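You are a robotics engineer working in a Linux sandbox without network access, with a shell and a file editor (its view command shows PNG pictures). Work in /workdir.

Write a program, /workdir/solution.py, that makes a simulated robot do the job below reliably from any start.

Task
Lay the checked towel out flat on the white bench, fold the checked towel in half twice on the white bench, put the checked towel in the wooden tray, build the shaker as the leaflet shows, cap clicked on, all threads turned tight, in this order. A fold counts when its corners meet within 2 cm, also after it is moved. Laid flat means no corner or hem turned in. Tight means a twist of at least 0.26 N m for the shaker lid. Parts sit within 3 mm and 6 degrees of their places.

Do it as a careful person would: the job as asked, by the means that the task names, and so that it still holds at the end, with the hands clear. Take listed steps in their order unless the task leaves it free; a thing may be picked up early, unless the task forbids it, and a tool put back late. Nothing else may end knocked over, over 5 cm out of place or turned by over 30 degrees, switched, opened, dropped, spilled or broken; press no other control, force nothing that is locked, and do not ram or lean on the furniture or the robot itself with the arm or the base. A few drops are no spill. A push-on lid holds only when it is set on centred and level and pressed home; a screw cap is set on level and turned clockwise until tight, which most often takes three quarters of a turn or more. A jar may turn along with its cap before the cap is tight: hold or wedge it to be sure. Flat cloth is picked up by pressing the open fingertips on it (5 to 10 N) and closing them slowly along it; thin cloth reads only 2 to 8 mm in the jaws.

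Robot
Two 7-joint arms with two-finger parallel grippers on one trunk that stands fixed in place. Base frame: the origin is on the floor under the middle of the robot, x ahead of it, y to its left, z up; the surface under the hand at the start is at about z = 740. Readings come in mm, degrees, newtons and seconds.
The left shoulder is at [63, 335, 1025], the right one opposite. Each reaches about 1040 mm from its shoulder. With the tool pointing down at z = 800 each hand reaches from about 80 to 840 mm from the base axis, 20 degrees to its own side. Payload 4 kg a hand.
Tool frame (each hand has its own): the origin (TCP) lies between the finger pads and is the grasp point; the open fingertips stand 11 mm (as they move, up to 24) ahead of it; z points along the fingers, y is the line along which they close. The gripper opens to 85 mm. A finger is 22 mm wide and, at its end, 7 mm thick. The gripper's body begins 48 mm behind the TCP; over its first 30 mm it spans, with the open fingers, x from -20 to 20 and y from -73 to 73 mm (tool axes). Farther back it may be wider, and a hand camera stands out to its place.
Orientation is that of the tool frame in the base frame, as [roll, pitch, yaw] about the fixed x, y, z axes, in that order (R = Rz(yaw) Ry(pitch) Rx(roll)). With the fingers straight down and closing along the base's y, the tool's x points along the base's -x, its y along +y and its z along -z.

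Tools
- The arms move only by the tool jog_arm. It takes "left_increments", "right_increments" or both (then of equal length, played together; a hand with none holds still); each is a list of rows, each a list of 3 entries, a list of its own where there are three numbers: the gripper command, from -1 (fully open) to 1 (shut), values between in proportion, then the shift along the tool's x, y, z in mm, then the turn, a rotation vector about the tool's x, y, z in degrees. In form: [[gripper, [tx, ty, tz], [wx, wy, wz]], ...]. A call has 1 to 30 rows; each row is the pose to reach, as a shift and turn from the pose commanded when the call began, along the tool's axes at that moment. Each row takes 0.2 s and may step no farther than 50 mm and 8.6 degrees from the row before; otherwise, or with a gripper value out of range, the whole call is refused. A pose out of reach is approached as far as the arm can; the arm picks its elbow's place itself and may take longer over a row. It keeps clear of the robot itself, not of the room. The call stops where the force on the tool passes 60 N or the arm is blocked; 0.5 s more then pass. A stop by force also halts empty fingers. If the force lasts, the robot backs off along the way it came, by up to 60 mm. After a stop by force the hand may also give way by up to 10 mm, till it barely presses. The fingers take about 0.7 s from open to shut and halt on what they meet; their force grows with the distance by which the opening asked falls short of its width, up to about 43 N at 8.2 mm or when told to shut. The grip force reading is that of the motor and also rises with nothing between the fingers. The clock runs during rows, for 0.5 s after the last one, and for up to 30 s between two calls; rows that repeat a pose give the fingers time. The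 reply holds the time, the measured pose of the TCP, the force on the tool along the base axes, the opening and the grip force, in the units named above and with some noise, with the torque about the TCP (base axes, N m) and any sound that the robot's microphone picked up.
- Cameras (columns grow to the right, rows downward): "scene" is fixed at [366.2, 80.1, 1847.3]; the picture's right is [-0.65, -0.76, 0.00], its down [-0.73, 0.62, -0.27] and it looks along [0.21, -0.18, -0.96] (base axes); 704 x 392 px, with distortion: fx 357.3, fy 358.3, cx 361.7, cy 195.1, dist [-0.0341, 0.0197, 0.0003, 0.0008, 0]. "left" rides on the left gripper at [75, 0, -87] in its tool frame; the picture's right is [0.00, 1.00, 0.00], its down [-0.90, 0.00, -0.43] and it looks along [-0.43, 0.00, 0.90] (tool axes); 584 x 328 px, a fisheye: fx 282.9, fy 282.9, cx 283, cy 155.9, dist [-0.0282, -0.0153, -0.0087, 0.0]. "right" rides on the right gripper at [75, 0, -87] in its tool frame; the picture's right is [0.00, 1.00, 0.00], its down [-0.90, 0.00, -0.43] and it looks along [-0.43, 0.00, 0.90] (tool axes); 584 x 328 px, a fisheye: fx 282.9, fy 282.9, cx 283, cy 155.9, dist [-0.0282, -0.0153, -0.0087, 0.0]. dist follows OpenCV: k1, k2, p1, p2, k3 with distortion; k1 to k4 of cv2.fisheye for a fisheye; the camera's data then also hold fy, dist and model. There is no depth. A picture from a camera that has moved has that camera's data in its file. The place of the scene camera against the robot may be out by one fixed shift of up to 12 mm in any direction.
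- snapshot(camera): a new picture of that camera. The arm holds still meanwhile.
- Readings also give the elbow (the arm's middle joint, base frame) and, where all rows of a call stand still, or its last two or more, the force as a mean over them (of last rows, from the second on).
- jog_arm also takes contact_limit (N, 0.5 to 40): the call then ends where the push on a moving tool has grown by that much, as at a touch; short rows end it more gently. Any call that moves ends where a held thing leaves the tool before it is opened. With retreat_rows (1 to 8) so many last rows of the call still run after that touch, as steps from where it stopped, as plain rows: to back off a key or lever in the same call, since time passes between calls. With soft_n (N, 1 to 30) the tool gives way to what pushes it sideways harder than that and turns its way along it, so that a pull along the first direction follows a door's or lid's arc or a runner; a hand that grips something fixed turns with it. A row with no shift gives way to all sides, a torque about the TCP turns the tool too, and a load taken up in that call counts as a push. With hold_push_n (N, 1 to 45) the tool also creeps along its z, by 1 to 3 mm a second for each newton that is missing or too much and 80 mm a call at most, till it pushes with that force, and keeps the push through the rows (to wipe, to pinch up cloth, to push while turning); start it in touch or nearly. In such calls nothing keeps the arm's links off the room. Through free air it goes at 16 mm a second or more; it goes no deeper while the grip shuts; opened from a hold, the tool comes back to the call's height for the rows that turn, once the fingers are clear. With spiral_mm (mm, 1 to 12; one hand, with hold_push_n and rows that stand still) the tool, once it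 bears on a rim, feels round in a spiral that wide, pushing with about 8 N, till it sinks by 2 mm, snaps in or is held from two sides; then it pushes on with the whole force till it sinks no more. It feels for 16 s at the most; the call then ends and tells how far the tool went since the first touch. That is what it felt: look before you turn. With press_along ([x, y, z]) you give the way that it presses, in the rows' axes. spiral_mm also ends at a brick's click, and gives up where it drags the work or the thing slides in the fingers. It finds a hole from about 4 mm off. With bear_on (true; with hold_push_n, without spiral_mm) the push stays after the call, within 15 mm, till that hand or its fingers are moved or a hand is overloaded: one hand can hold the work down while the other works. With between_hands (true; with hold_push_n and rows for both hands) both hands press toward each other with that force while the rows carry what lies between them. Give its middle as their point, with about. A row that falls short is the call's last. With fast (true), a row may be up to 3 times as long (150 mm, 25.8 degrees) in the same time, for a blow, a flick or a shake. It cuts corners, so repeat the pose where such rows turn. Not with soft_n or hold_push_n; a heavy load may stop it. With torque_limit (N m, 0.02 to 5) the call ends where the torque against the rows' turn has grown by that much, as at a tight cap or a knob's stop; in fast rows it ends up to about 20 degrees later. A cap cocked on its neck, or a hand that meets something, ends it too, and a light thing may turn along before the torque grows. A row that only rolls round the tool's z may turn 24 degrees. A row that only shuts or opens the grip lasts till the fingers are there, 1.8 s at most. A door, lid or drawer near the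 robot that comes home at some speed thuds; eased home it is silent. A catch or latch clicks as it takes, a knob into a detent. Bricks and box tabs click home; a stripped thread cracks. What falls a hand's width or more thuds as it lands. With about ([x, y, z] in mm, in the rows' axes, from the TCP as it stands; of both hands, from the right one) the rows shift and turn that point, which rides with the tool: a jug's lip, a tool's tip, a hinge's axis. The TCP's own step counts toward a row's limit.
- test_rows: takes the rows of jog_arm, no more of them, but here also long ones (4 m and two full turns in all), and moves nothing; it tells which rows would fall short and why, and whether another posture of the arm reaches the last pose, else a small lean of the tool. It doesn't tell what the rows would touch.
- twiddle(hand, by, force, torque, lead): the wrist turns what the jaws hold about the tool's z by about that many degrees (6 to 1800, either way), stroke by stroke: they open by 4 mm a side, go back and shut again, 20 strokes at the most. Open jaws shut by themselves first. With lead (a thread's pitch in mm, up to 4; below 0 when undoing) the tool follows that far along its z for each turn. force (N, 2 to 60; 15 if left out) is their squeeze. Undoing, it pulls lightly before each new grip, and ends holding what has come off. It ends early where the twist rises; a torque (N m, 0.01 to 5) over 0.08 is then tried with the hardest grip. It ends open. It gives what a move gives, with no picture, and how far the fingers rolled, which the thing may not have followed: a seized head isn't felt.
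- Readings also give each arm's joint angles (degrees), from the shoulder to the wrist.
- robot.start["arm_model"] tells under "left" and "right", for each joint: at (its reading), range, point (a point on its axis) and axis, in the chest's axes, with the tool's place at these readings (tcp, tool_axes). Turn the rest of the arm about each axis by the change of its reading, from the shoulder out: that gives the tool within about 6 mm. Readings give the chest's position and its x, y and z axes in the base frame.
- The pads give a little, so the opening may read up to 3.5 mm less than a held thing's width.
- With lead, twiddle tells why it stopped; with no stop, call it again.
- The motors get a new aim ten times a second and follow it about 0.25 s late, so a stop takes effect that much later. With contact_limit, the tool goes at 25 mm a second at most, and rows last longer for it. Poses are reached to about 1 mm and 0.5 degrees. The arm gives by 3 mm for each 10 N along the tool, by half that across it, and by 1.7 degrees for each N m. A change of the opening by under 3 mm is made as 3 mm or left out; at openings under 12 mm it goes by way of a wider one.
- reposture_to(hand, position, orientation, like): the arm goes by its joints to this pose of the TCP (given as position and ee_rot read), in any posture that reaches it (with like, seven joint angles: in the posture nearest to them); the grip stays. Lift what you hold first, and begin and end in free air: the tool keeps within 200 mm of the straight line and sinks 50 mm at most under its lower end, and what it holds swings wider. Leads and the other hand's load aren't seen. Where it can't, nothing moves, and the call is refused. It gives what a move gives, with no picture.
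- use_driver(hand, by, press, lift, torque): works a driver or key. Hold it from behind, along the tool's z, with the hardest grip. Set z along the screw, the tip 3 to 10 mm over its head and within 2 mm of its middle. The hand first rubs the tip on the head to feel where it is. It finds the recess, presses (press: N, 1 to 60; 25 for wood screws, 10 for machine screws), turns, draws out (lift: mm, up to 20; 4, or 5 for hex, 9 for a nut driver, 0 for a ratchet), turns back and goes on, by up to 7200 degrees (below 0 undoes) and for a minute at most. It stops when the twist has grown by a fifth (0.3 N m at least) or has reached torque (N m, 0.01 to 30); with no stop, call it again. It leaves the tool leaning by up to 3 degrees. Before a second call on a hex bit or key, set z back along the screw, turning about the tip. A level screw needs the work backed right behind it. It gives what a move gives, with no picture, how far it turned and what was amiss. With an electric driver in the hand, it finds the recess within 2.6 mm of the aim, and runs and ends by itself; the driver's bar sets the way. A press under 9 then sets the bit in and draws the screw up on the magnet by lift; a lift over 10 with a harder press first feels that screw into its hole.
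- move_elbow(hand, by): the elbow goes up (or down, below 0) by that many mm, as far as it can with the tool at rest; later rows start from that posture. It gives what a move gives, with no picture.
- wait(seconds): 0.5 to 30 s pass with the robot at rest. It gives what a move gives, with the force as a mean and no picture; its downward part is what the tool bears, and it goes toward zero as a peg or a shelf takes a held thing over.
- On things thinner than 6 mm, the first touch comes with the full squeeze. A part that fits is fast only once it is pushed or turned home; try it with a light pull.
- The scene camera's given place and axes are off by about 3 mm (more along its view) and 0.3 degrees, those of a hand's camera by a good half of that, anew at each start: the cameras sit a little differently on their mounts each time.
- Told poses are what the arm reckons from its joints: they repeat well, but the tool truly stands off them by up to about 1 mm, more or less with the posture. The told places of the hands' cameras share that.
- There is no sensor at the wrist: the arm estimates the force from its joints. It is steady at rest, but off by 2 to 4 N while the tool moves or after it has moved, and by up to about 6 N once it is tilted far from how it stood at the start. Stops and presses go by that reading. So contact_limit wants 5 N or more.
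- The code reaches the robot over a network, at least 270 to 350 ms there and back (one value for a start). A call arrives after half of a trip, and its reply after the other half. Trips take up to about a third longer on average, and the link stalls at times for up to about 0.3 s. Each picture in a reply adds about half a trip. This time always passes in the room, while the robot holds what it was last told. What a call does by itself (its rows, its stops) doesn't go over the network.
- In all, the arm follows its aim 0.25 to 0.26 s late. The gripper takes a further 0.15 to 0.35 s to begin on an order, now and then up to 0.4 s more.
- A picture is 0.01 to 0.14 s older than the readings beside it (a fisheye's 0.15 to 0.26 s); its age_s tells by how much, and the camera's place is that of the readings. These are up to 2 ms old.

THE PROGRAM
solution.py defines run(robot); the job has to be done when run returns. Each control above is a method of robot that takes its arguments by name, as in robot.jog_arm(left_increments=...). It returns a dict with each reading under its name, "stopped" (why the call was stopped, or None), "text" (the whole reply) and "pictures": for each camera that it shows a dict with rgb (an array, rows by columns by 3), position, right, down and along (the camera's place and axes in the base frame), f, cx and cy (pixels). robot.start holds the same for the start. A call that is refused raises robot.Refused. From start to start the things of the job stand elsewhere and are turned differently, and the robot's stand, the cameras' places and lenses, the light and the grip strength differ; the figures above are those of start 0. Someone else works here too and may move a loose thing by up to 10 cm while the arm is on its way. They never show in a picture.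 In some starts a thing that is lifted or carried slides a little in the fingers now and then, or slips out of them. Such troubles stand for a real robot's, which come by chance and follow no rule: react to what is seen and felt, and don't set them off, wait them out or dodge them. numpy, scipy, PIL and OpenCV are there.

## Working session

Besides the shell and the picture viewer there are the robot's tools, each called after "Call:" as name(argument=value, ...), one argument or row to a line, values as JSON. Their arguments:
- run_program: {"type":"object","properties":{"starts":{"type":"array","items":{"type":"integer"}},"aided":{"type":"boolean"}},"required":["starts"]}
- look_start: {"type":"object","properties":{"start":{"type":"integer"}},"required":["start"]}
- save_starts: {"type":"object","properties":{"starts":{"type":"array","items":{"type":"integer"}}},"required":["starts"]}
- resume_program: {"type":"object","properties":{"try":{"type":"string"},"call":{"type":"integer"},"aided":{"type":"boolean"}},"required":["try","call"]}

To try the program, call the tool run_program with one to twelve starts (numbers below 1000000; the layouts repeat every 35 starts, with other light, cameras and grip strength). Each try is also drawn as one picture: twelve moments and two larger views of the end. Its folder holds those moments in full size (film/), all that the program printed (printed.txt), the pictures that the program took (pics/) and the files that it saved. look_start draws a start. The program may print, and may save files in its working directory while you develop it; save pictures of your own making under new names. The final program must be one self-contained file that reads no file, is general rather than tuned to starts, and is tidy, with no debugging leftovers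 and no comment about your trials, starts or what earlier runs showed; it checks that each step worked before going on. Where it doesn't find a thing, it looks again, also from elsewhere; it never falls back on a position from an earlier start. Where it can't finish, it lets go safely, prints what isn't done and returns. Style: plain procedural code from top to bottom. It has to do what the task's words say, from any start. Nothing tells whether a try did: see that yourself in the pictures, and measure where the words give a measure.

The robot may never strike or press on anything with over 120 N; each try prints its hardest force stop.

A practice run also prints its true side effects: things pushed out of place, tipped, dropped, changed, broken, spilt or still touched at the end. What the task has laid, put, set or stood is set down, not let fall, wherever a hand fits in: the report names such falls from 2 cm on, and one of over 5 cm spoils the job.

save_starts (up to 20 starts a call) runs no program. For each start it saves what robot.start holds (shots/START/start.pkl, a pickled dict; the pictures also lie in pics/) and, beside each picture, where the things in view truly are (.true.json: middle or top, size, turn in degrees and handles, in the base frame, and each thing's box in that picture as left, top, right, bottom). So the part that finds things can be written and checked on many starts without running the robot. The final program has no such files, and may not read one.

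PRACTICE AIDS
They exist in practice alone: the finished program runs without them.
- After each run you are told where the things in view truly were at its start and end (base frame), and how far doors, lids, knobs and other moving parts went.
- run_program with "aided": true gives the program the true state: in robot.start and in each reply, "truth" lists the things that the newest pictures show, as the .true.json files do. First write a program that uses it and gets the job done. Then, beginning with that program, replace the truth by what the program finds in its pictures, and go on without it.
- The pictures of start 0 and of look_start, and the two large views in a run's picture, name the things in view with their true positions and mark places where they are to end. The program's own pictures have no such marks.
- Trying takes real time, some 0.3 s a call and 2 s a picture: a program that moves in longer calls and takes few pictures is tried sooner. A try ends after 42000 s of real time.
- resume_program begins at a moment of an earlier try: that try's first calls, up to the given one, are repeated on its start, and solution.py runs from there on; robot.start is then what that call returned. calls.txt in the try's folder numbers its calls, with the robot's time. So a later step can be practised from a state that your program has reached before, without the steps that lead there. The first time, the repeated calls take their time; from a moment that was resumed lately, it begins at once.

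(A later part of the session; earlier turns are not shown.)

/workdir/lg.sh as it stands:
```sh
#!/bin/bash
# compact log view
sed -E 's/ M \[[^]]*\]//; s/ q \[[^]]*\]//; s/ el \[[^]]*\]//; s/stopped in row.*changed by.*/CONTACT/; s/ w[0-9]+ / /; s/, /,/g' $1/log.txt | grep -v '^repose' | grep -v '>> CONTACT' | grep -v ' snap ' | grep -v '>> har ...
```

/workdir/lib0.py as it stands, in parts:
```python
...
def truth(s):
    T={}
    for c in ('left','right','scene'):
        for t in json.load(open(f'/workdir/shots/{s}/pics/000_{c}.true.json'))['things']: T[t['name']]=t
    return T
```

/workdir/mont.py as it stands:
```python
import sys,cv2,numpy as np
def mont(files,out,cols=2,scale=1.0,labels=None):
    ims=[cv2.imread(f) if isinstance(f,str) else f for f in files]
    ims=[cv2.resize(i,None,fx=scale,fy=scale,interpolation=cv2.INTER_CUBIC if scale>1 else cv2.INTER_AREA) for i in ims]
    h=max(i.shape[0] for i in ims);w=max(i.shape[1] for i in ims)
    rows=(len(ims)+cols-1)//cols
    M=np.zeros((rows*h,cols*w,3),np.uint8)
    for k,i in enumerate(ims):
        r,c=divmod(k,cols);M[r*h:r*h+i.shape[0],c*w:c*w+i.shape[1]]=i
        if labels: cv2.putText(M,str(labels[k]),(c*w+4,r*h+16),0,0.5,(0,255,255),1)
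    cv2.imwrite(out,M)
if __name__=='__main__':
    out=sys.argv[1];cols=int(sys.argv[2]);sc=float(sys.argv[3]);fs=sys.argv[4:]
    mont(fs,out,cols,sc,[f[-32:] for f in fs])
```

```bash
cd /workdir; for s in 48 1 2 13 118; do echo == $s; ./lg.sh runs/011_start$s 150 | grep -E "TW|NIP|>>|stopped"; done; head -5 runs/011_start48/log.txt | cut -c1-250
```

```text
== 48
    >> right hand out of reach,approached as far as the arm can: row 1
    >> left hand out of reach,approached as far as the arm can: row 1
   NIP right 34 0.0 26.1
   NIP right 42 3.5 31.5
   TW predrag [[297.0,42.0,741.0],[421.0,-166.0,744.0],[608.0,-293.0,755.0],[330.0,-166.0,742.0]] 0.52 767.0
   NIP left 32 4.8 7.4
   TW D pinched [[295.0,41.0,741.0],[413.0,-163.0,752.0],[608.0,-294.0,754.0],[345.0,-165.0,741.0]] 0.51 766.0
   TW  [[295.0,42.0,741.0],[410.0,-163.0,751.0],[608.0,-294.0,754.0],[346.0,-163.0,760.0]] 0.51 778.0
   NIP right 40 8.8 31.0
   TW C pinched [[295.0,41.0,741.0],[416.0,-165.0,765.0],[599.0,-288.0,741.0],[348.0,-163.0,759.0]] 0.51 778.0
   TW hang [[374.0,102.0,1002.0],[445.0,33.0,1135.0],[411.0,-266.0,1171.0],[405.0,22.0,1186.0]] 0.14 1208.0
   TW touch [[280.0,99.0,954.0],[384.0,35.0,1084.0],[348.0,-261.0,1128.0],[345.0,27.0,1136.0]] 0.14 1162.0
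   TW laid [[529.0,105.0,743.0],[741.0,26.0,741.0],[724.0,-257.0,743.0],[728.0,26.0,744.0]] 0.44 772.0
   TW flat [[534.0,104.0,743.0],[746.0,17.0,741.0],[724.0,-261.0,756.0],[741.0,6.0,752.0]] 0.44 774.0
   NIP left 45 5.1 20.8
   NIP right 45 0.0 26.0
62 t 155.9 r [711.2,-236.2,790.5] [179.9,-0.4,29.1] F [0.1,0.0,-0.5] gap 0.0 25.6 stopped in row 1 (right hand): the held thing left the tool; the com
   NIP right 55 1.9 1.0
   TW f1 pinched [[550.0,93.0,742.0],[748.0,16.0,741.0],[757.0,-261.0,788.0],[748.0,0.0,743.0]] 0.44 798.0
   TW  [[550.0,93.0,742.0],[748.0,16.0,741.0],[757.0,-261.0,788.0],[748.0,0.0,743.0]] 0.44 798.0
69 t 171.6 l [748.0,1.9,811.8] [177.6,-18.8,29.3] F [0.1,0.6,-1.6] gap 2.4 31.5 stopped in row 3 (right hand): the held thing left the tool; the comma
69 t 171.6 r [711.6,-230.5,801.7] [179.7,0.2,28.4] F [0.6,-0.1,-0.6] gap 0.0 25.9 stopped in row 3 (right hand): the held thing left the tool; the com
   TW f1 held [[555.0,97.0,742.0],[754.0,20.0,745.0],[757.0,-257.0,789.0],[735.0,1.0,761.0]] 0.42 801.0
   TW  [[555.0,97.0,742.0],[754.0,20.0,745.0],[757.0,-257.0,789.0],[735.0,1.0,762.0]] 0.42 801.0
   TW f1 [[554.0,98.0,742.0],[765.0,14.0,741.0],[752.0,-259.0,786.0],[742.0,5.0,754.0]] 0.43 798.0
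   TW  [[554.0,98.0,742.0],[765.0,14.0,741.0],[752.0,-259.0,786.0],[742.0,5.0,754.0]] 0.43 798.0
   TW f1 [[554.0,98.0,742.0],[765.0,14.0,741.0],[752.0,-259.0,786.0],[742.0,5.0,754.0]] 0.43 798.0
== 1
    >> right hand out of reach,approached as far as the arm can: row 1
    >> left hand out of reach,approached as far as the arm can: row 1
   NIP right 34 0.0 32.3
11 t 30.9 r [566.6,-97.3,792.1] [179.9,0.1,-126.0] F [-1.4,-1.9,0.2] gap 0.0 32.0 stopped in row 1 (right hand): the held thing left the tool; the com
   NIP right 42 2.4 39.9
   TW predrag [[401.0,44.0,741.0],[499.0,-122.0,742.0],[763.0,-304.0,741.0],[540.0,-103.0,742.0]] 0.65 770.0
   NIP left 32 2.4 9.6
   TW D pinched [[399.0,42.0,741.0],[496.0,-128.0,742.0],[765.0,-304.0,741.0],[557.0,-104.0,742.0]] 0.65 770.0
   TW  [[397.0,42.0,741.0],[496.0,-128.0,742.0],[765.0,-304.0,741.0],[555.0,-102.0,761.0]] 0.65 775.0
31 t 75.0 r [426.6,-332.4,1035.7] [179.3,0.2,47.2] F [-1.1,-1.5,2.0] gap 40.2 0.1 stopped in row 3 (right hand): the arm was blocked (upper arm on som
    >> the right upper arm leant on something,up to 36 N
32 t 77.6 r [452.8,-339.8,1041.1] [-179.5,-1.7,44.8] F [-1.9,-1.5,1.2] gap 40.2 0.1 stopped (right hand): the arm was blocked (upper arm on something 
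    >> the right upper arm leant on something,up to 77 N
33 t 79.6 r [467.3,-342.3,1034.7] [179.0,-1.7,44.1] F [-1.9,-0.9,1.8] gap 40.2 0.2 stopped in row 2 (right hand): the arm was blocked; the commanded p
    >> the right upper arm leant on something,up to 55 N
   NIP right 40 0.0 32.2
37 t 87.0 r [484.3,-340.2,1034.3] [178.7,-1.7,44.0] F [-0.7,-1.8,2.2] gap 50.4 0.0 stopped in row 2 (right hand): the arm was blocked (upper arm on so
    >> the right upper arm leant on something,up to 34 N
38 t 88.5 r [497.1,-341.4,1037.7] [178.4,-2.5,43.7] F [0.0,-0.5,1.5] gap 50.4 0.1 stopped (right hand): the arm was blocked; the commanded pose is now
    >> the right upper arm leant on something,up to 55 N
39 t 89.8 r [504.4,-342.1,1037.4] [177.5,-2.5,43.6] F [0.6,-0.6,1.4] gap 50.4 0.0 stopped in row 2 (right hand): the arm was blocked (upper arm on som
    >> the right upper arm leant on something,up to 36 N
    >> the right upper arm leant on something,up to 40 N
    >> the right upper arm leant on something,up to 47 N
   NIP right 50 0.0 27.8
    >> the right upper arm leant on something,up to 52 N
   TW C pinched [[397.0,42.0,741.0],[496.0,-128.0,742.0],[765.0,-304.0,741.0],[556.0,-100.0,760.0]] 0.65 775.0
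    >> the right upper arm leant on something,up to 14 N
   TW hang [[433.0,84.0,778.0],[587.0,-22.0,741.0],[494.0,-26.0,936.0],[509.0,27.0,1193.0]] 0.16 1206.0
   TW touch [[372.0,76.0,737.0],[569.0,-2.0,741.0],[447.0,-56.0,882.0],[448.0,29.0,1142.0]] 0.18 1155.0
   TW laid [[417.0,60.0,741.0],[593.0,2.0,741.0],[660.0,-23.0,741.0],[836.0,26.0,751.0]] 0.4 787.0
   TW flat [[417.0,60.0,741.0],[593.0,2.0,741.0],[658.0,-23.0,741.0],[845.0,15.0,741.0]] 0.4 787.0
   NIP left 45 1.8 39.6
    >> right hand out of reach,approached as far as the arm can: row 9 (row 9: the arm would meet the other arm; short by 11.0 mm and 0.0 degrees)
== 2
    >> right hand out of reach,approached as far as the arm can: row 1
    >> left hand out of reach,approached as far as the arm can: row 1
   NIP right 34 0.0 26.4
10 t 24.5 r [566.7,-197.1,791.8] [-180.0,0.0,-126.0] F [-0.6,0.4,1.8] gap 0.0 26.9 stopped in row 1 (right hand): the held thing left the tool; the co
   NIP right 42 6.5 4.7
   TW predrag [[399.0,-57.0,741.0],[495.0,-220.0,742.0],[771.0,-400.0,741.0],[533.0,-209.0,742.0]] 0.65 771.0
   NIP left 32 2.1 32.8
   TW D pinched [[397.0,-58.0,741.0],[496.0,-225.0,742.0],[773.0,-400.0,741.0],[553.0,-212.0,741.0]] 0.63 771.0
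   TW D out [[415.0,-40.0,741.0],[516.0,-207.0,742.0],[848.0,-366.0,741.0],[842.0,-69.0,760.0]] 0.91 771.0
   NIP left 45 3.6 9.4
   NIP right 45 0.0 26.5
42 t 109.6 r [847.7,-348.2,786.2] [-179.8,-13.7,1.2] F [-2.0,-0.7,0.9] gap 0.0 26.5 stopped in row 1 (right hand): the held thing left the tool; the c
   NIP right 55 3.2 10.1
   TW pinched [[440.0,-27.0,741.0],[536.0,-199.0,742.0],[868.0,-340.0,753.0],[858.0,-94.0,754.0]] 0.88 771.0
   TW hang [[453.0,-45.0,787.0],[472.0,-351.0,781.0],[518.0,-345.0,1194.0],[507.0,-89.0,1193.0]] 0.15 1201.0
51 t 136.1 l [437.0,-76.1,1171.0] [176.9,-2.0,-1.9] F [0.5,-10.3,-0.1] gap 2.9 33.0 stopped in row 6 (right hand): the arm was blocked; the commanded 
51 t 136.1 r [439.5,-328.4,1171.8] [-174.6,-0.4,1.9] F [-1.1,12.9,0.6] gap 2.5 32.9 stopped in row 6 (right hand): the arm was blocked; the commanded 
   TW touch [[413.0,-27.0,747.0],[412.0,-336.0,741.0],[454.0,-326.0,1154.0],[443.0,-77.0,1150.0]] 0.11 1163.0
54 t 144.8 l [814.3,-84.0,773.4] [165.8,-27.4,-2.4] F [-0.3,-5.4,-1.3] gap 2.5 33.3 stopped in row 6 (right hand): the arm was blocked; the commanded 
54 t 144.8 r [820.2,-339.3,769.7] [-178.4,-10.5,2.6] F [-2.3,7.8,0.7] gap 2.1 32.7 stopped in row 6 (right hand): the arm was blocked; the commanded p
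   TW laid [[413.0,-26.0,741.0],[401.0,-339.0,741.0],[839.0,-337.0,756.0],[832.0,-90.0,756.0]] 0.94 763.0
   TW flat [[413.0,-26.0,741.0],[401.0,-339.0,741.0],[845.0,-340.0,755.0],[838.0,-82.0,754.0]] 0.96 760.0
   NIP left 45 2.9 33.0
   NIP right 45 4.0 8.7
   TW f1 pinched [[422.0,-30.0,741.0],[422.0,-345.0,741.0],[870.0,-317.0,752.0],[856.0,-97.0,741.0]] 0.92 773.0
   TW  [[422.0,-30.0,741.0],[422.0,-345.0,741.0],[870.0,-317.0,752.0],[856.0,-97.0,741.0]] 0.92 773.0
71 t 192.0 l [598.9,-68.6,912.4] [180.0,0.3,-0.4] F [-0.8,-0.1,-0.3] gap 2.9 32.6 stopped in row 16 (right hand): the held thing left the tool; the co
71 t 192.0 r [595.3,-322.4,910.0] [179.8,0.4,-0.7] F [-1.4,0.7,0.9] gap 0.0 26.4 stopped in row 16 (right hand): the held thing left the tool; the com
   TW f1 held [[409.0,-31.0,741.0],[436.0,-344.0,741.0],[674.0,-204.0,741.0],[588.0,-52.0,887.0]] 0.47 923.0
   TW  [[409.0,-31.0,741.0],[436.0,-344.0,741.0],[674.0,-204.0,741.0],[588.0,-52.0,887.0]] 0.47 923.0
   TW f1 [[409.0,-31.0,741.0],[436.0,-344.0,741.0],[677.0,-213.0,745.0],[600.0,-10.0,749.0]] 0.5 781.0
   TW  [[409.0,-31.0,741.0],[436.0,-344.0,741.0],[677.0,-213.0,745.0],[600.0,-10.0,749.0]] 0.5 781.0
   TW f1 [[409.0,-31.0,741.0],[436.0,-344.0,741.0],[677.0,-213.0,745.0],[600.0,-10.0,749.0]] 0.5 781.0
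== 13
    >> right hand out of reach,approached as far as the arm can: row 1
    >> left hand out of reach,approached as far as the arm can: row 1
   NIP right 34 0.0 1.6
   NIP right 42 3.5 41.7
   TW predrag [[299.0,44.0,741.0],[419.0,-164.0,744.0],[604.0,-293.0,757.0],[347.0,-164.0,742.0]] 0.52 767.0
   NIP left 32 2.4 8.2
   TW D pinched [[299.0,44.0,741.0],[404.0,-160.0,743.0],[605.0,-293.0,757.0],[355.0,-163.0,741.0]] 0.52 767.0
   TW D out [[488.0,107.0,753.0],[764.0,10.0,766.0],[671.0,-263.0,758.0],[531.0,-62.0,753.0]] 0.44 773.0
   NIP left 45 3.3 7.8
    >> the right upper arm leant on something,up to 46 N
38 t 94.5 r [402.1,-329.0,1053.8] [177.7,-0.1,34.9] F [-1.2,-0.6,0.5] gap 45.5 0.1 stopped in row 2 (right hand): the arm was blocked (upper arm on so
    >> the right upper arm leant on something,up to 59 N
39 t 96.4 r [429.5,-318.6,1044.5] [-178.8,-2.1,34.4] F [-2.0,0.1,-0.2] gap 45.5 0.1 stopped (right hand): the arm was blocked (upper arm on something 
    >> the right upper arm leant on something,up to 61 N
    >> the right upper arm leant on something,up to 37 N
   NIP right 45 0.0 34.1
   NIP right 55 1.5 15.2
   TW pinched [[475.0,107.0,753.0],[760.0,12.0,761.0],[640.0,-262.0,753.0],[542.0,-57.0,745.0]] 0.46 776.0
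   TW hang [[399.0,41.0,947.0],[401.0,12.0,952.0],[380.0,-256.0,1198.0],[377.0,-80.0,991.0]] 0.16 1206.0
   TW touch [[342.0,52.0,896.0],[346.0,18.0,901.0],[324.0,-260.0,1153.0],[324.0,-89.0,945.0]] 0.16 1155.0
   TW laid [[536.0,67.0,741.0],[549.0,18.0,741.0],[705.0,-260.0,761.0],[544.0,-63.0,741.0]] 0.34 789.0
   TW flat [[542.0,72.0,741.0],[555.0,26.0,742.0],[697.0,-230.0,744.0],[551.0,-39.0,741.0]] 0.35 790.0
   NIP left 45 2.4 7.1
   NIP right 45 2.4 9.2
   TW f1 pinched [[543.0,72.0,741.0],[555.0,25.0,741.0],[675.0,-212.0,741.0],[562.0,-43.0,744.0]] 0.33 788.0
   TW  [[543.0,72.0,741.0],[555.0,25.0,741.0],[675.0,-212.0,741.0],[562.0,-43.0,744.0]] 0.33 788.0
    >> right hand out of reach,approached as far as the arm can: row 16 (row 16: the arm would meet the other arm; short by 17.0 mm and 0.0 degrees)
   TW f1 held [[543.0,72.0,741.0],[553.0,27.0,741.0],[607.0,-91.0,889.0],[554.0,18.0,893.0]] 0.24 903.0
   TW  [[543.0,72.0,741.0],[553.0,27.0,741.0],[607.0,-91.0,889.0],[554.0,18.0,893.0]] 0.24 903.0
   TW f1 [[546.0,80.0,741.0],[550.0,39.0,741.0],[524.0,-79.0,741.0],[496.0,64.0,741.0]] 0.33 796.0
   TW  [[546.0,80.0,741.0],[550.0,39.0,741.0],[524.0,-79.0,741.0],[496.0,64.0,741.0]] 0.33 796.0
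   TW f1 [[546.0,80.0,741.0],[550.0,39.0,741.0],[524.0,-79.0,741.0],[496.0,64.0,741.0]] 0.33 796.0
== 118
    >> right hand out of reach,approached as far as the arm can: row 1
    >> left hand out of reach,approached as far as the arm can: row 1
   NIP left 45 1.9 35.7
   NIP right 45 0.0 26.4
17 t 47.3 r [504.8,-257.7,796.8] [179.9,0.2,0.0] F [0.2,0.2,-0.2] gap 0.0 26.1 stopped in row 1 (right hand): the held thing left the tool; the comman
   NIP right 55 0.0 26.2
22 t 57.9 r [504.8,-257.8,797.2] [-179.8,-0.2,0.0] F [0.9,0.8,0.2] gap 0.0 29.0 stopped in row 1 (right hand): the held thing left the tool; the comma
   TW hang [[454.0,86.0,814.0],[531.0,-2.0,741.0],[628.0,-53.0,741.0],[536.0,64.0,881.0]] 0.15 1040.0
   TW laid [[499.0,66.0,741.0],[533.0,-4.0,741.0],[644.0,-22.0,741.0],[501.0,36.0,758.0]] 0.22 805.0
   TW  [[499.0,66.0,741.0],[533.0,-4.0,741.0],[644.0,-22.0,741.0],[501.0,36.0,758.0]] 0.22 805.0
   TW end [[499.0,66.0,741.0],[533.0,-4.0,741.0],[644.0,-22.0,741.0],[501.0,36.0,758.0]] 0.22 805.0
1 t 2.5 w9 r [440.5, -318.8, 1121.1] [180.0, 0.1, 179.9] F [-0.2, -0.6, -0.1] M [0.04, 0.02, -0.09] gap 85.1 0.0 q [134, -13, 123, 84, 11, 89, 169] el [132, -383, 1436] 
    >> right hand out of reach, approached as far as the arm can: row 1
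2 t 3.6 w12 l [540.6, 58.3, 1083.1] [-180.0, 0.1, -180.0] F [0.1, -0.3, -0.2] M [0.04, 0.04, 0.0] gap 85.1 0.1 q [21, 36, -19, 51, 11, 94, 144] el [290, 248, 1367] 
    >> left hand out of reach, approached as far as the arm can: row 1
repose right [ -0.  15.  -0.  79.   0.  86. 100.] 0.0
```

View /workdir/runs/011_start2/film.png

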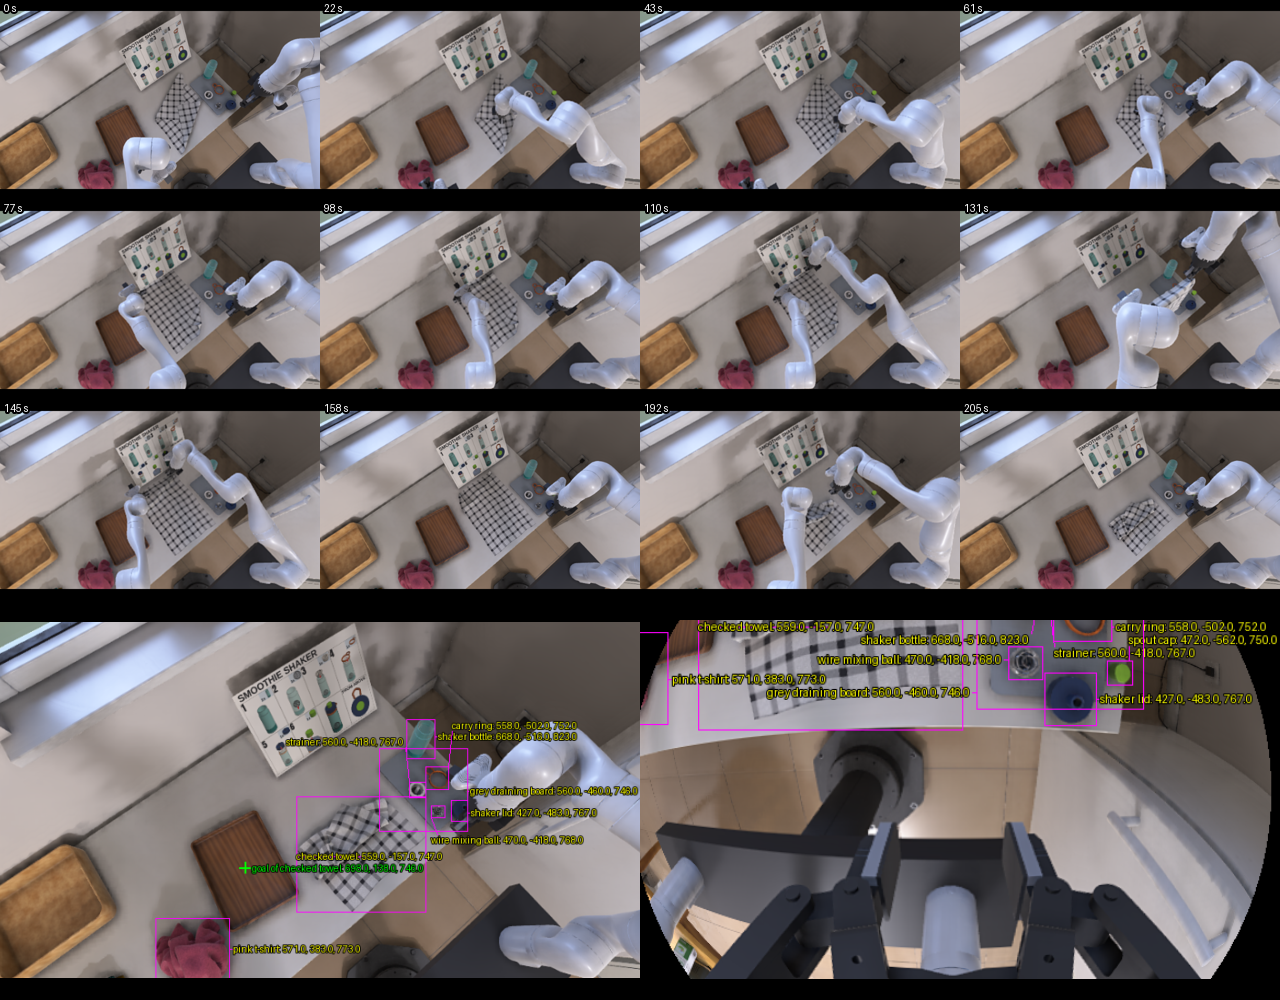

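```bash
cd /workdir; for s in 48 1 2 13 118 9 24; do grep -E "^[0-9]+ t " runs/011_start$s/log.txt | tail -1 | cut -c1-22; done; ./lg.sh runs/011_start9 175 | sed -n '5,200p' | sed -E 's/ \[-?1(79|80)\.[0-9],-?0\.[0-9],-?0\.[0-9]\]//'
```

```text
79 t 188.2 w1715 r [40
61 t 145.5 w1107 r [59
79 t 204.5 w1820 r [40
85 t 211.9 w1929 r [40
32 t 80.5 w877 r [400.
108 t 214.5 w1326 l [6
111 t 296.7 w1935 l [6
3 t 8.9 r [479.9,-330.0,1099.9] [179.9,-0.1,99.9] F [-0.5,0.4,-0.1] gap 85.0 0.1 
4 t 12.6 l [430.0,250.3,1100.0] [-179.8,0.1,-100.2] F [-0.3,-0.3,0.1] gap 85.0 0.1 
   AT shaker bottle [601.0,-507.0,823.0] 0 33.0 [748.0,898.0]
6 t 15.3 r [479.9,-329.8,1100.6] F [-1.1,-0.6,0.1] gap 85.0 0.2 
7 t 18.1 r [601.9,-505.3,960.1] F [0.1,0.3,0.4] gap 85.0 0.0 
8 t 22.5 r [600.6,-507.1,959.7] F [-0.5,-0.2,0.4] gap 85.0 0.1 
9 t 25.2 r [601.8,-507.4,857.3] F [-0.2,-0.4,-0.3] gap 85.0 0.0 
10 t 27.3 r [602.8,-507.3,858.7] F [0.3,-0.3,3.6] gap 62.0 38.6 
11 t 28.5 r [601.6,-506.9,927.2] F [-0.5,-0.4,-1.2] gap 62.0 38.9 
12 t 32.1 r [621.2,-104.9,926.9] F [-0.9,-1.1,-0.6] gap 62.0 38.9 
13 t 33.8 r [620.2,-105.1,855.1] F [-0.6,-0.9,-0.8] gap 62.0 38.3 
14 t 35.8 r [619.7,-104.7,850.9] F [-0.9,-0.4,0.2] gap 62.0 38.5 CONTACT
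15 t 43.7 l [611.0,-4.1,907.5] [180.0,60.0,95.0] F [2.7,-0.2,0.8] gap 85.0 0.0 
16 t 44.9 l [614.6,-39.1,846.5] [-180.0,60.1,94.9] F [1.5,-0.7,1.8] gap 85.0 0.1 
17 t 46.7 l [621.7,-93.7,813.5] [179.7,60.7,94.9] F [1.3,8.2,5.8] gap 85.0 0.0 
18 t 49.3 r [622.1,-119.8,847.0] F [0.4,-8.3,-4.8] gap 84.2 0.1 
19 t 51.6 l [621.9,-94.7,815.6] [179.6,60.8,95.0] F [2.8,6.5,6.0] gap 58.1 41.8 
20 t 53.0 r [617.4,-89.5,963.2] F [-0.4,-0.4,-1.1] gap 85.0 0.0 
   AT shaker bottle [621.0,-119.0,815.0] 0 34.0 [740.0,890.0]
   AT wire mixing ball [379.0,-415.0,768.0] 0 -90.0 [749.0,787.0]
24 t 57.9 r [379.5,-414.9,958.8] F [0.2,-0.4,0.6] gap 60.5 0.0 
   AT wire mixing ball [379.0,-415.0,768.0] 0 -90.0 [749.0,787.0]
26 t 60.8 r [379.0,-415.7,819.5] F [0.2,-1.2,0.1] gap 60.5 0.0 
27 t 62.4 r [378.6,-415.1,780.0] F [-0.5,0.7,1.3] gap 60.5 0.0 
28 t 64.5 r [378.5,-415.2,780.4] F [-0.5,0.4,4.0] gap 37.4 40.0 
29 t 66.1 r [379.1,-415.2,959.6] F [-1.5,0.0,-0.1] gap 37.4 40.1 
31 t 70.0 r [621.7,-119.0,960.4] F [-0.3,-0.6,-0.1] gap 37.4 40.3 
33 t 72.0 r [620.7,-118.4,914.4] F [-1.3,0.3,0.9] gap 37.4 40.6 
34 t 73.5 r [620.7,-118.4,914.6] F [-1.3,0.3,1.0] gap 48.4 0.1 
    >> heard: thud
35 t 75.3 r [620.7,-118.4,914.6] F [-1.3,0.3,1.0] gap 48.4 0.0 
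36 t 76.6 r [621.1,-118.9,980.5] F [-1.4,-0.5,0.0] gap 48.4 0.1 
   AT wire mixing ball [621.0,-118.0,764.0] 0 -90.0 [745.0,783.0]
   AT strainer [469.0,-415.0,767.0] 0 -90.0 [748.0,787.0]
39 t 80.7 r [469.6,-414.4,959.6] F [-0.6,-0.2,0.7] gap 20.3 0.0 
   AT strainer [469.0,-415.0,767.0] 0 -90.0 [748.0,787.0]
41 t 82.6 r [469.4,-415.0,834.2] F [0.3,-0.5,-0.1] gap 20.3 0.2 
42 t 84.2 r [468.2,-415.1,795.1] F [-0.3,0.2,3.6] gap 20.3 0.0 
43 t 86.8 r [468.0,-415.1,794.1] F [-0.3,-0.3,0.8] gap 9.4 42.0 
44 t 88.4 r [468.2,-415.3,960.1] F [0.0,-0.3,0.4] gap 9.4 41.9 
46 t 92.1 r [622.1,-119.9,959.4] F [-0.7,-0.3,-0.1] gap 9.4 41.7 
48 t 93.8 r [620.5,-118.4,940.3] F [-0.6,-0.2,1.1] gap 9.4 41.5 
49 t 98.1 r [620.6,-118.6,913.2] F [0.5,-0.9,1.2] gap 9.4 42.5 CONTACT
51 t 100.0 r [621.4,-118.8,913.4] F [-0.1,-0.9,0.6] gap 16.8 0.0 
52 t 101.2 r [620.9,-118.1,980.0] F [0.6,-0.4,0.5] gap 16.8 0.1 
   AT strainer [622.0,-119.0,888.0] 0 -84.0 [868.0,907.0]
   AT carry ring [468.0,-499.0,752.0] 0 -90.0 [748.0,756.0]
55 t 104.9 r [466.4,-499.7,960.6] F [-0.2,-1.0,-0.7] gap 80.3 0.0 
   AT carry ring [468.0,-499.0,752.0] 0 -90.0 [748.0,756.0]
57 t 107.0 r [468.4,-498.6,807.1] F [0.0,-0.3,0.0] gap 80.3 0.1 
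58 t 108.7 r [468.0,-498.7,768.2] F [0.0,-0.1,0.8] gap 80.3 0.1 
59 t 110.8 r [468.1,-498.6,768.8] F [-0.9,-0.2,3.4] gap 58.9 41.7 
60 t 112.7 r [467.7,-499.9,959.9] F [0.7,-0.6,-1.0] gap 58.9 41.4 
62 t 116.8 r [622.7,-119.5,958.1] F [0.6,-0.8,0.6] gap 58.9 41.5 
64 t 118.9 r [620.4,-118.7,922.5] F [-0.8,0.3,0.5] gap 58.9 41.5 
65 t 121.5 r [621.1,-118.5,912.5] F [-0.8,-0.1,0.7] gap 58.9 41.5 CONTACT
67 t 123.3 r [621.2,-118.5,912.5] F [-0.9,-0.1,0.8] gap 72.5 0.1 
68 t 124.5 r [621.1,-119.0,980.7] F [0.1,0.2,0.0] gap 72.5 0.0 
   AT carry ring [617.0,-119.0,895.0] 47 -85.0 [861.0,930.0]
   AT shaker lid [371.0,-499.0,767.0] 0 -90.0 [748.0,786.0]
71 t 128.7 r [369.1,-498.8,960.8] F [0.6,0.0,1.1] gap 80.3 0.0 
   AT shaker lid [371.0,-499.0,767.0] 0 -90.0 [748.0,786.0]
73 t 130.7 r [370.2,-498.2,810.6] F [-0.3,-0.9,-0.1] gap 80.3 0.1 
74 t 132.3 r [370.7,-498.7,771.5] F [-0.9,-0.7,1.2] gap 80.3 0.1 
75 t 134.2 r [371.1,-499.1,772.1] F [-0.9,-0.7,1.6] gap 60.1 41.8 
76 t 136.2 r [371.1,-499.0,960.2] F [0.0,0.1,0.1] gap 60.1 41.7 
78 t 140.7 r [619.9,-118.8,959.5] F [-0.5,-0.3,0.2] gap 60.1 41.8 
80 t 142.6 r [621.7,-119.4,926.3] F [1.2,0.7,1.3] gap 60.1 41.5 
81 t 144.4 r [623.0,-118.7,924.1] F [1.2,-0.1,1.4] gap 60.1 41.2 CONTACT
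   AT shaker lid [623.0,-118.0,919.0] 1 -90.0 [899.0,938.0]
83 t 180.9 r [619.3,-118.3,922.0] [-180.0,0.4,19.7] F [-1.2,-1.4,1.8] gap 11.7 41.8 the grip shut on nothing
83 t 180.9 l [619.4,-99.4,815.2] [179.8,60.1,95.0] F [1.0,0.7,0.5] gap 58.1 41.5 the grip shut on nothing
    >> fingers rolled: 160.0
    >> strokes: 2
   AT shaker lid [557.0,-170.0,762.0] 145 137.0 [724.0,800.0]
85 t 183.7 r [619.3,-118.3,922.0] [-180.0,0.4,19.7] F [-1.2,-1.5,1.7] gap 11.7 41.3 the jaws are shut,and hold nothing
85 t 183.7 l [619.4,-99.5,815.2] [179.8,60.1,95.0] F [1.0,0.6,0.5] gap 58.1 39.9 the jaws are shut,and hold nothing
    >> fingers rolled: 0.0
    >> strokes: 0
   AT shaker lid [557.0,-170.0,762.0] 145 137.0 [724.0,800.0]
87 t 185.9 r [620.7,-119.0,989.3] [-179.9,0.3,19.7] F [-1.4,-0.7,0.5] gap 80.3 0.0 
   AT spout cap [554.0,-415.0,758.0] 0 -90.0 [748.0,768.0]
90 t 189.1 r [553.2,-415.3,961.1] F [0.1,0.4,0.0] gap 45.2 0.0 
   AT spout cap [554.0,-415.0,758.0] 0 -90.0 [748.0,768.0]
92 t 191.2 r [555.2,-415.6,816.4] F [-0.7,-0.6,0.7] gap 45.6 0.1 
93 t 192.8 r [554.4,-415.4,777.5] F [-0.4,-0.5,1.3] gap 45.2 0.0 
94 t 194.4 r [553.9,-415.4,777.7] F [-0.7,-0.5,0.9] gap 26.9 41.5 
95 t 196.3 r [553.7,-413.8,960.6] F [-0.7,-0.5,0.9] gap 26.9 41.7 
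97 t 199.8 r [622.1,-120.3,973.3] F [-1.4,-0.8,0.1] gap 26.9 41.9 
   AT shaker lid [557.0,-170.0,762.0] 145 137.0 [724.0,800.0]
100 t 203.6 r [625.4,-119.3,915.9] [180.0,-1.6,-0.1] F [-0.7,-0.7,4.3] gap 26.9 41.4 stopped in row 10 (right hand): the force on the tool passed its limit at 73 N (the readin
101 t 205.2 r [625.5,-119.3,916.0] [180.0,-1.5,-0.1] F [-1.1,-0.3,2.8] gap 26.9 41.9 CONTACT
102 t 207.0 r [626.3,-118.7,915.5] [-180.0,-2.3,-0.2] F [-9.1,-2.9,33.2] gap 26.9 41.9 
   AT spout cap [626.0,-118.0,901.0] 0 -90.0 [891.0,911.0]
104 t 209.8 r [627.3,-118.8,915.8] [-180.0,-2.2,-0.2] F [-1.7,0.5,-0.1] gap 44.9 0.1 
105 t 211.1 r [620.1,-119.0,976.4] [-179.9,-1.7,-0.2] F [-1.3,-0.4,-0.4] gap 44.9 0.1 
   AT spout cap [626.0,-119.0,901.0] 11 -90.0 [888.0,913.0]
107 t 213.1 l [620.9,-99.9,815.2] [-179.2,60.1,96.2] F [2.1,-2.0,0.4] gap 85.0 0.0 
108 t 214.5 l [612.0,-4.6,869.6] [-179.2,60.1,96.2] F [2.7,-0.6,0.1] gap 85.0 0.0 
```

```bash
cd /workdir; python3 - <<'E'
from lib0 import *
for s in range(35):
    T=truth(s);b=T['white bench']['top'];bx,by=b[:2]
    t=T.get('shaker leaflet')
    if t: print(s,t['centre'][0]-bx,t['centre'][1]-by,t['centre'][2],t['size'],t['yaw'],t['tilt'],t['foot_top_z'])
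E
```

```text
9 175.0 -373.0 873.0 [420.0, 193.0, 265.0] -89.0 0 [740.0, 1005.0]
10 199.0 -405.0 873.0 [420.0, 193.0, 265.0] -81.0 0 [740.0, 1005.0]
20 182.0 -331.0 873.0 [420.0, 193.0, 265.0] -93.0 0 [740.0, 1005.0]
30 176.0 -395.0 873.0 [420.0, 193.0, 265.0] -90.0 0 [740.0, 1005.0]
```

```bash
cd /workdir; for r in 011_start9 011_start24 011_start2 007_start1 005_start1 004_start1; do echo $r $(grep -E "^[0-9]+ t " runs/$r/log.txt | awk 'NR%8==0{printf "%d/%s ",$3,$4}'); done;  ./lg.sh runs/011_start24 175 | sed -n '/AT carry ring/,200p' | sed -E 's/ \[-?1(79|80)\.[0-9],-?0\.[0-9],-?0\.[0-9]\]//' | sed -n '8,60p'; grep -B1 -A6 "twiddle\|fingers rolled" runs/011_start24/log.txt | grep -E " M " | cut -c1-150
```

```text
011_start9 25/w107 46/w232 66/w335 84/w410 104/w529 123/w680 142/w847 191/w1153 209/w1300
011_start24 25/w99 48/w221 68/w317 87/w402 111/w563 146/w827 166/w966 261/w1726 281/w1862
011_start2 21/w145 42/w398 64/w482 87/w656 111/w945 136/w1236 150/w1372 175/w1508 196/w1798
007_start1 34/w133 59/w267 86/w394
005_start1 33/w135
004_start1
62 t 124.6 r [621.8,-71.3,961.1] F [3.0,1.2,0.0] gap 0.0 27.9 
64 t 127.0 r [624.2,-69.3,930.5] F [-1.1,0.0,13.1] gap 0.0 25.1 
65 t 128.8 r [624.0,-69.4,930.6] F [1.9,2.2,-0.7] gap 0.0 28.0 CONTACT
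66 t 146.3 r [618.9,-71.4,930.9] F [5.2,-0.3,6.6] gap 0.0 24.6 
    >> the right tool went since the first touch: [-5.3,-2.3,0.1]
67 t 148.1 r [619.7,-71.2,930.8] [180.0,-1.1,0.1] F [1.8,0.6,1.4] gap 0.0 28.2 CONTACT
69 t 150.6 r [619.8,-71.0,930.4] [-179.9,-1.1,0.1] F [2.0,0.7,0.7] gap 72.5 0.0 
70 t 152.7 r [622.2,-68.6,979.3] [180.0,-1.1,0.1] F [1.5,0.6,-0.1] gap 72.5 0.2 
   AT carry ring [470.0,-445.0,752.0] 0 168.0 [748.0,756.0]
   AT shaker lid [375.0,-457.0,767.0] 0 -180.0 [748.0,786.0]
73 t 157.7 r [375.9,-456.9,960.5] F [2.8,2.3,0.5] gap 80.4 0.2 
   AT shaker lid [375.0,-457.0,767.0] 0 -180.0 [748.0,786.0]
75 t 160.0 r [374.8,-457.2,811.3] F [-0.5,1.8,1.4] gap 80.4 0.0 
76 t 162.5 r [375.0,-457.2,771.3] F [0.2,2.5,0.2] gap 80.4 0.0 
77 t 164.7 r [374.2,-458.0,771.5] F [-0.3,2.1,-0.2] gap 59.9 34.4 
78 t 166.7 r [374.7,-455.8,960.5] F [0.5,1.1,1.0] gap 59.9 34.1 
80 t 171.4 r [624.1,-71.9,959.1] F [1.2,-0.1,-0.5] gap 59.9 34.6 
82 t 173.6 r [624.3,-69.6,925.8] F [0.1,0.6,-0.5] gap 59.9 34.1 
83 t 176.3 r [624.6,-69.8,915.5] F [0.8,1.1,0.2] gap 59.9 34.3 CONTACT
84 t 186.7 r [620.9,-70.0,905.7] F [1.3,1.1,1.5] gap 59.9 34.3 stopped in row 3 (right hand): it sank and bears again,or is held from two sides; the command
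    >> the right tool went since the first touch: [-4.2,-0.2,-9.6]
   AT shaker lid [621.0,-70.0,901.0] 1 180.0 [882.0,921.0]
86 t 248.2 r [622.0,-70.3,899.1] F [0.7,2.1,0.9] gap 73.9 0.0 
86 t 248.2 l [620.4,-49.6,814.2] [-178.5,60.3,96.7] F [-1.7,0.7,-2.5] gap 56.8 32.9 
    >> fingers rolled: 720.0
    >> strokes: 6
   AT shaker lid [622.0,-70.0,893.0] 1 -179.0 [874.0,913.0]
88 t 261.1 r [621.8,-69.5,899.8] [-179.8,0.3,-8.4] F [1.0,1.9,-1.2] gap 73.9 0.0 the twist at the wrist rose to the torque asked for
88 t 261.1 l [620.3,-49.8,813.7] [-178.6,60.2,96.6] F [0.1,0.0,-3.5] gap 56.3 30.6 the twist at the wrist rose to the torque asked for
    >> fingers rolled: 2.0
    >> strokes: 2
   AT shaker lid [623.0,-71.0,893.0] 0 172.0 [874.0,912.0]
90 t 263.2 r [621.4,-70.4,989.8] [-179.8,0.3,-8.4] F [1.2,2.0,-2.1] gap 80.1 0.1 
   AT spout cap [680.0,-467.0,750.0] 0 -64.0 [740.0,760.0]
93 t 266.9 r [679.8,-467.0,960.2] F [0.4,2.2,-0.3] gap 45.1 0.0 
   AT spout cap [680.0,-467.0,750.0] 0 -64.0 [740.0,760.0]
95 t 269.5 r [679.8,-467.3,809.5] F [1.5,0.4,0.2] gap 44.8 0.0 
96 t 271.2 r [679.7,-467.0,768.7] F [1.3,1.2,-1.5] gap 44.8 0.0 
97 t 272.9 r [679.7,-467.0,769.2] F [1.3,1.1,-1.3] gap 26.3 34.7 
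98 t 274.8 r [680.0,-467.3,960.9] F [1.2,0.2,-1.3] gap 26.3 34.9 
100 t 279.2 r [623.0,-70.1,974.4] F [1.8,0.9,0.3] gap 26.3 35.1 
   AT shaker lid [623.0,-71.0,893.0] 0 172.0 [874.0,912.0]
103 t 281.8 r [624.6,-69.2,947.2] F [-0.6,1.1,-0.1] gap 26.3 34.9 
104 t 284.1 r [624.2,-69.3,940.6] F [1.8,1.9,0.9] gap 26.3 35.0 CONTACT
105 t 288.7 r [622.6,-70.4,919.7] F [1.1,0.4,2.7] gap 26.3 35.4 stopped in row 5 (right hand): it sank and bears again,or is held from two sides; the commanded
    >> the right tool went since the first touch: [-2.2,-1.2,-21.1]
    >> heard: snap
   AT spout cap [623.0,-71.0,906.0] 0 -67.0 [896.0,916.0]
107 t 290.8 r [622.7,-70.2,919.7] F [2.3,0.3,1.7] gap 45.6 0.1 
108 t 292.3 r [622.6,-70.4,999.5] F [1.4,1.4,-1.3] gap 45.1 0.2 
   AT spout cap [623.0,-70.0,906.0] 0 -67.0 [896.0,916.0]
110 t 294.5 l [620.5,-49.5,813.6] [-178.7,60.3,96.6] F [0.2,-0.4,-2.1] gap 85.1 0.0 
111 t 296.7 l [612.7,45.3,867.8] [-178.7,60.3,96.6] F [-0.6,-0.6,-1.5] gap 85.1 0.1 
86 t 248.2 w1626 l [620.4, -49.6, 814.2] [-178.5, 60.3, 96.7] F [-1.7, 0.7, -2.5] M [-0.47, -0.04, 0.27] gap 56.8 32.9 q [9, 62, -5, 84, -82, 53, -42]
88 t 261.1 w1726 r [621.8, -69.5, 899.8] [-179.8, 0.3, -8.4] F [1.0, 1.9, -1.2] M [-0.2, 0.13, -0.02] gap 73.9 0.0 q [25, 49, 2, 58, -2, 74, -32] el [
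88 t 261.1 w1726 l [620.3, -49.8, 813.7] [-178.6, 60.2, 96.6] F [0.1, 0.0, -3.5] M [-0.28, 0.03, 0.02] gap 56.3 30.6 q [9, 62, -5, 84, -82, 53, -42] e
90 t 263.2 w1742 r [621.4, -70.4, 989.8] [-179.8, 0.3, -8.4] F [1.2, 2.0, -2.1] M [-0.17, 0.2, -0.05] gap 80.1 0.1 q [25, 46, 2, 46, -2, 87, -32] el [
93 t 266.9 w1766 r [679.8, -467.0, 960.2] [-179.9, -0.1, 0.2] F [0.4, 2.2, -0.3] M [-0.3, 0.11, -0.05] gap 45.1 0.0 q [-12, 50, 1, 45, -1, 85, 13] el grep: runs/004_start1/log.txt: No such file or directory
```

```bash
cd /workdir; ls runs/011_start2/pics | grep png | tr '\n' ' '; f=$(ls runs/011_start2/pics/*.png | grep -v 000_ | head -3); python3 mont.py /tmp/m.png 2 1.2 $f runs/011_start1/pics/$(ls runs/011_start1/pics | grep right.png | sed -n 2p)
```

```text
000_left.png 000_right.png 000_scene.png 024_right.png 037_left.png 042_left.png 065_right.png 069_scene.png 072_scene.png 076_scene.png 082_scene.png 093_left.png 094_right.png 097_left.png 098_right.png 101_left.png 102_right.png 106_scene.png 
```

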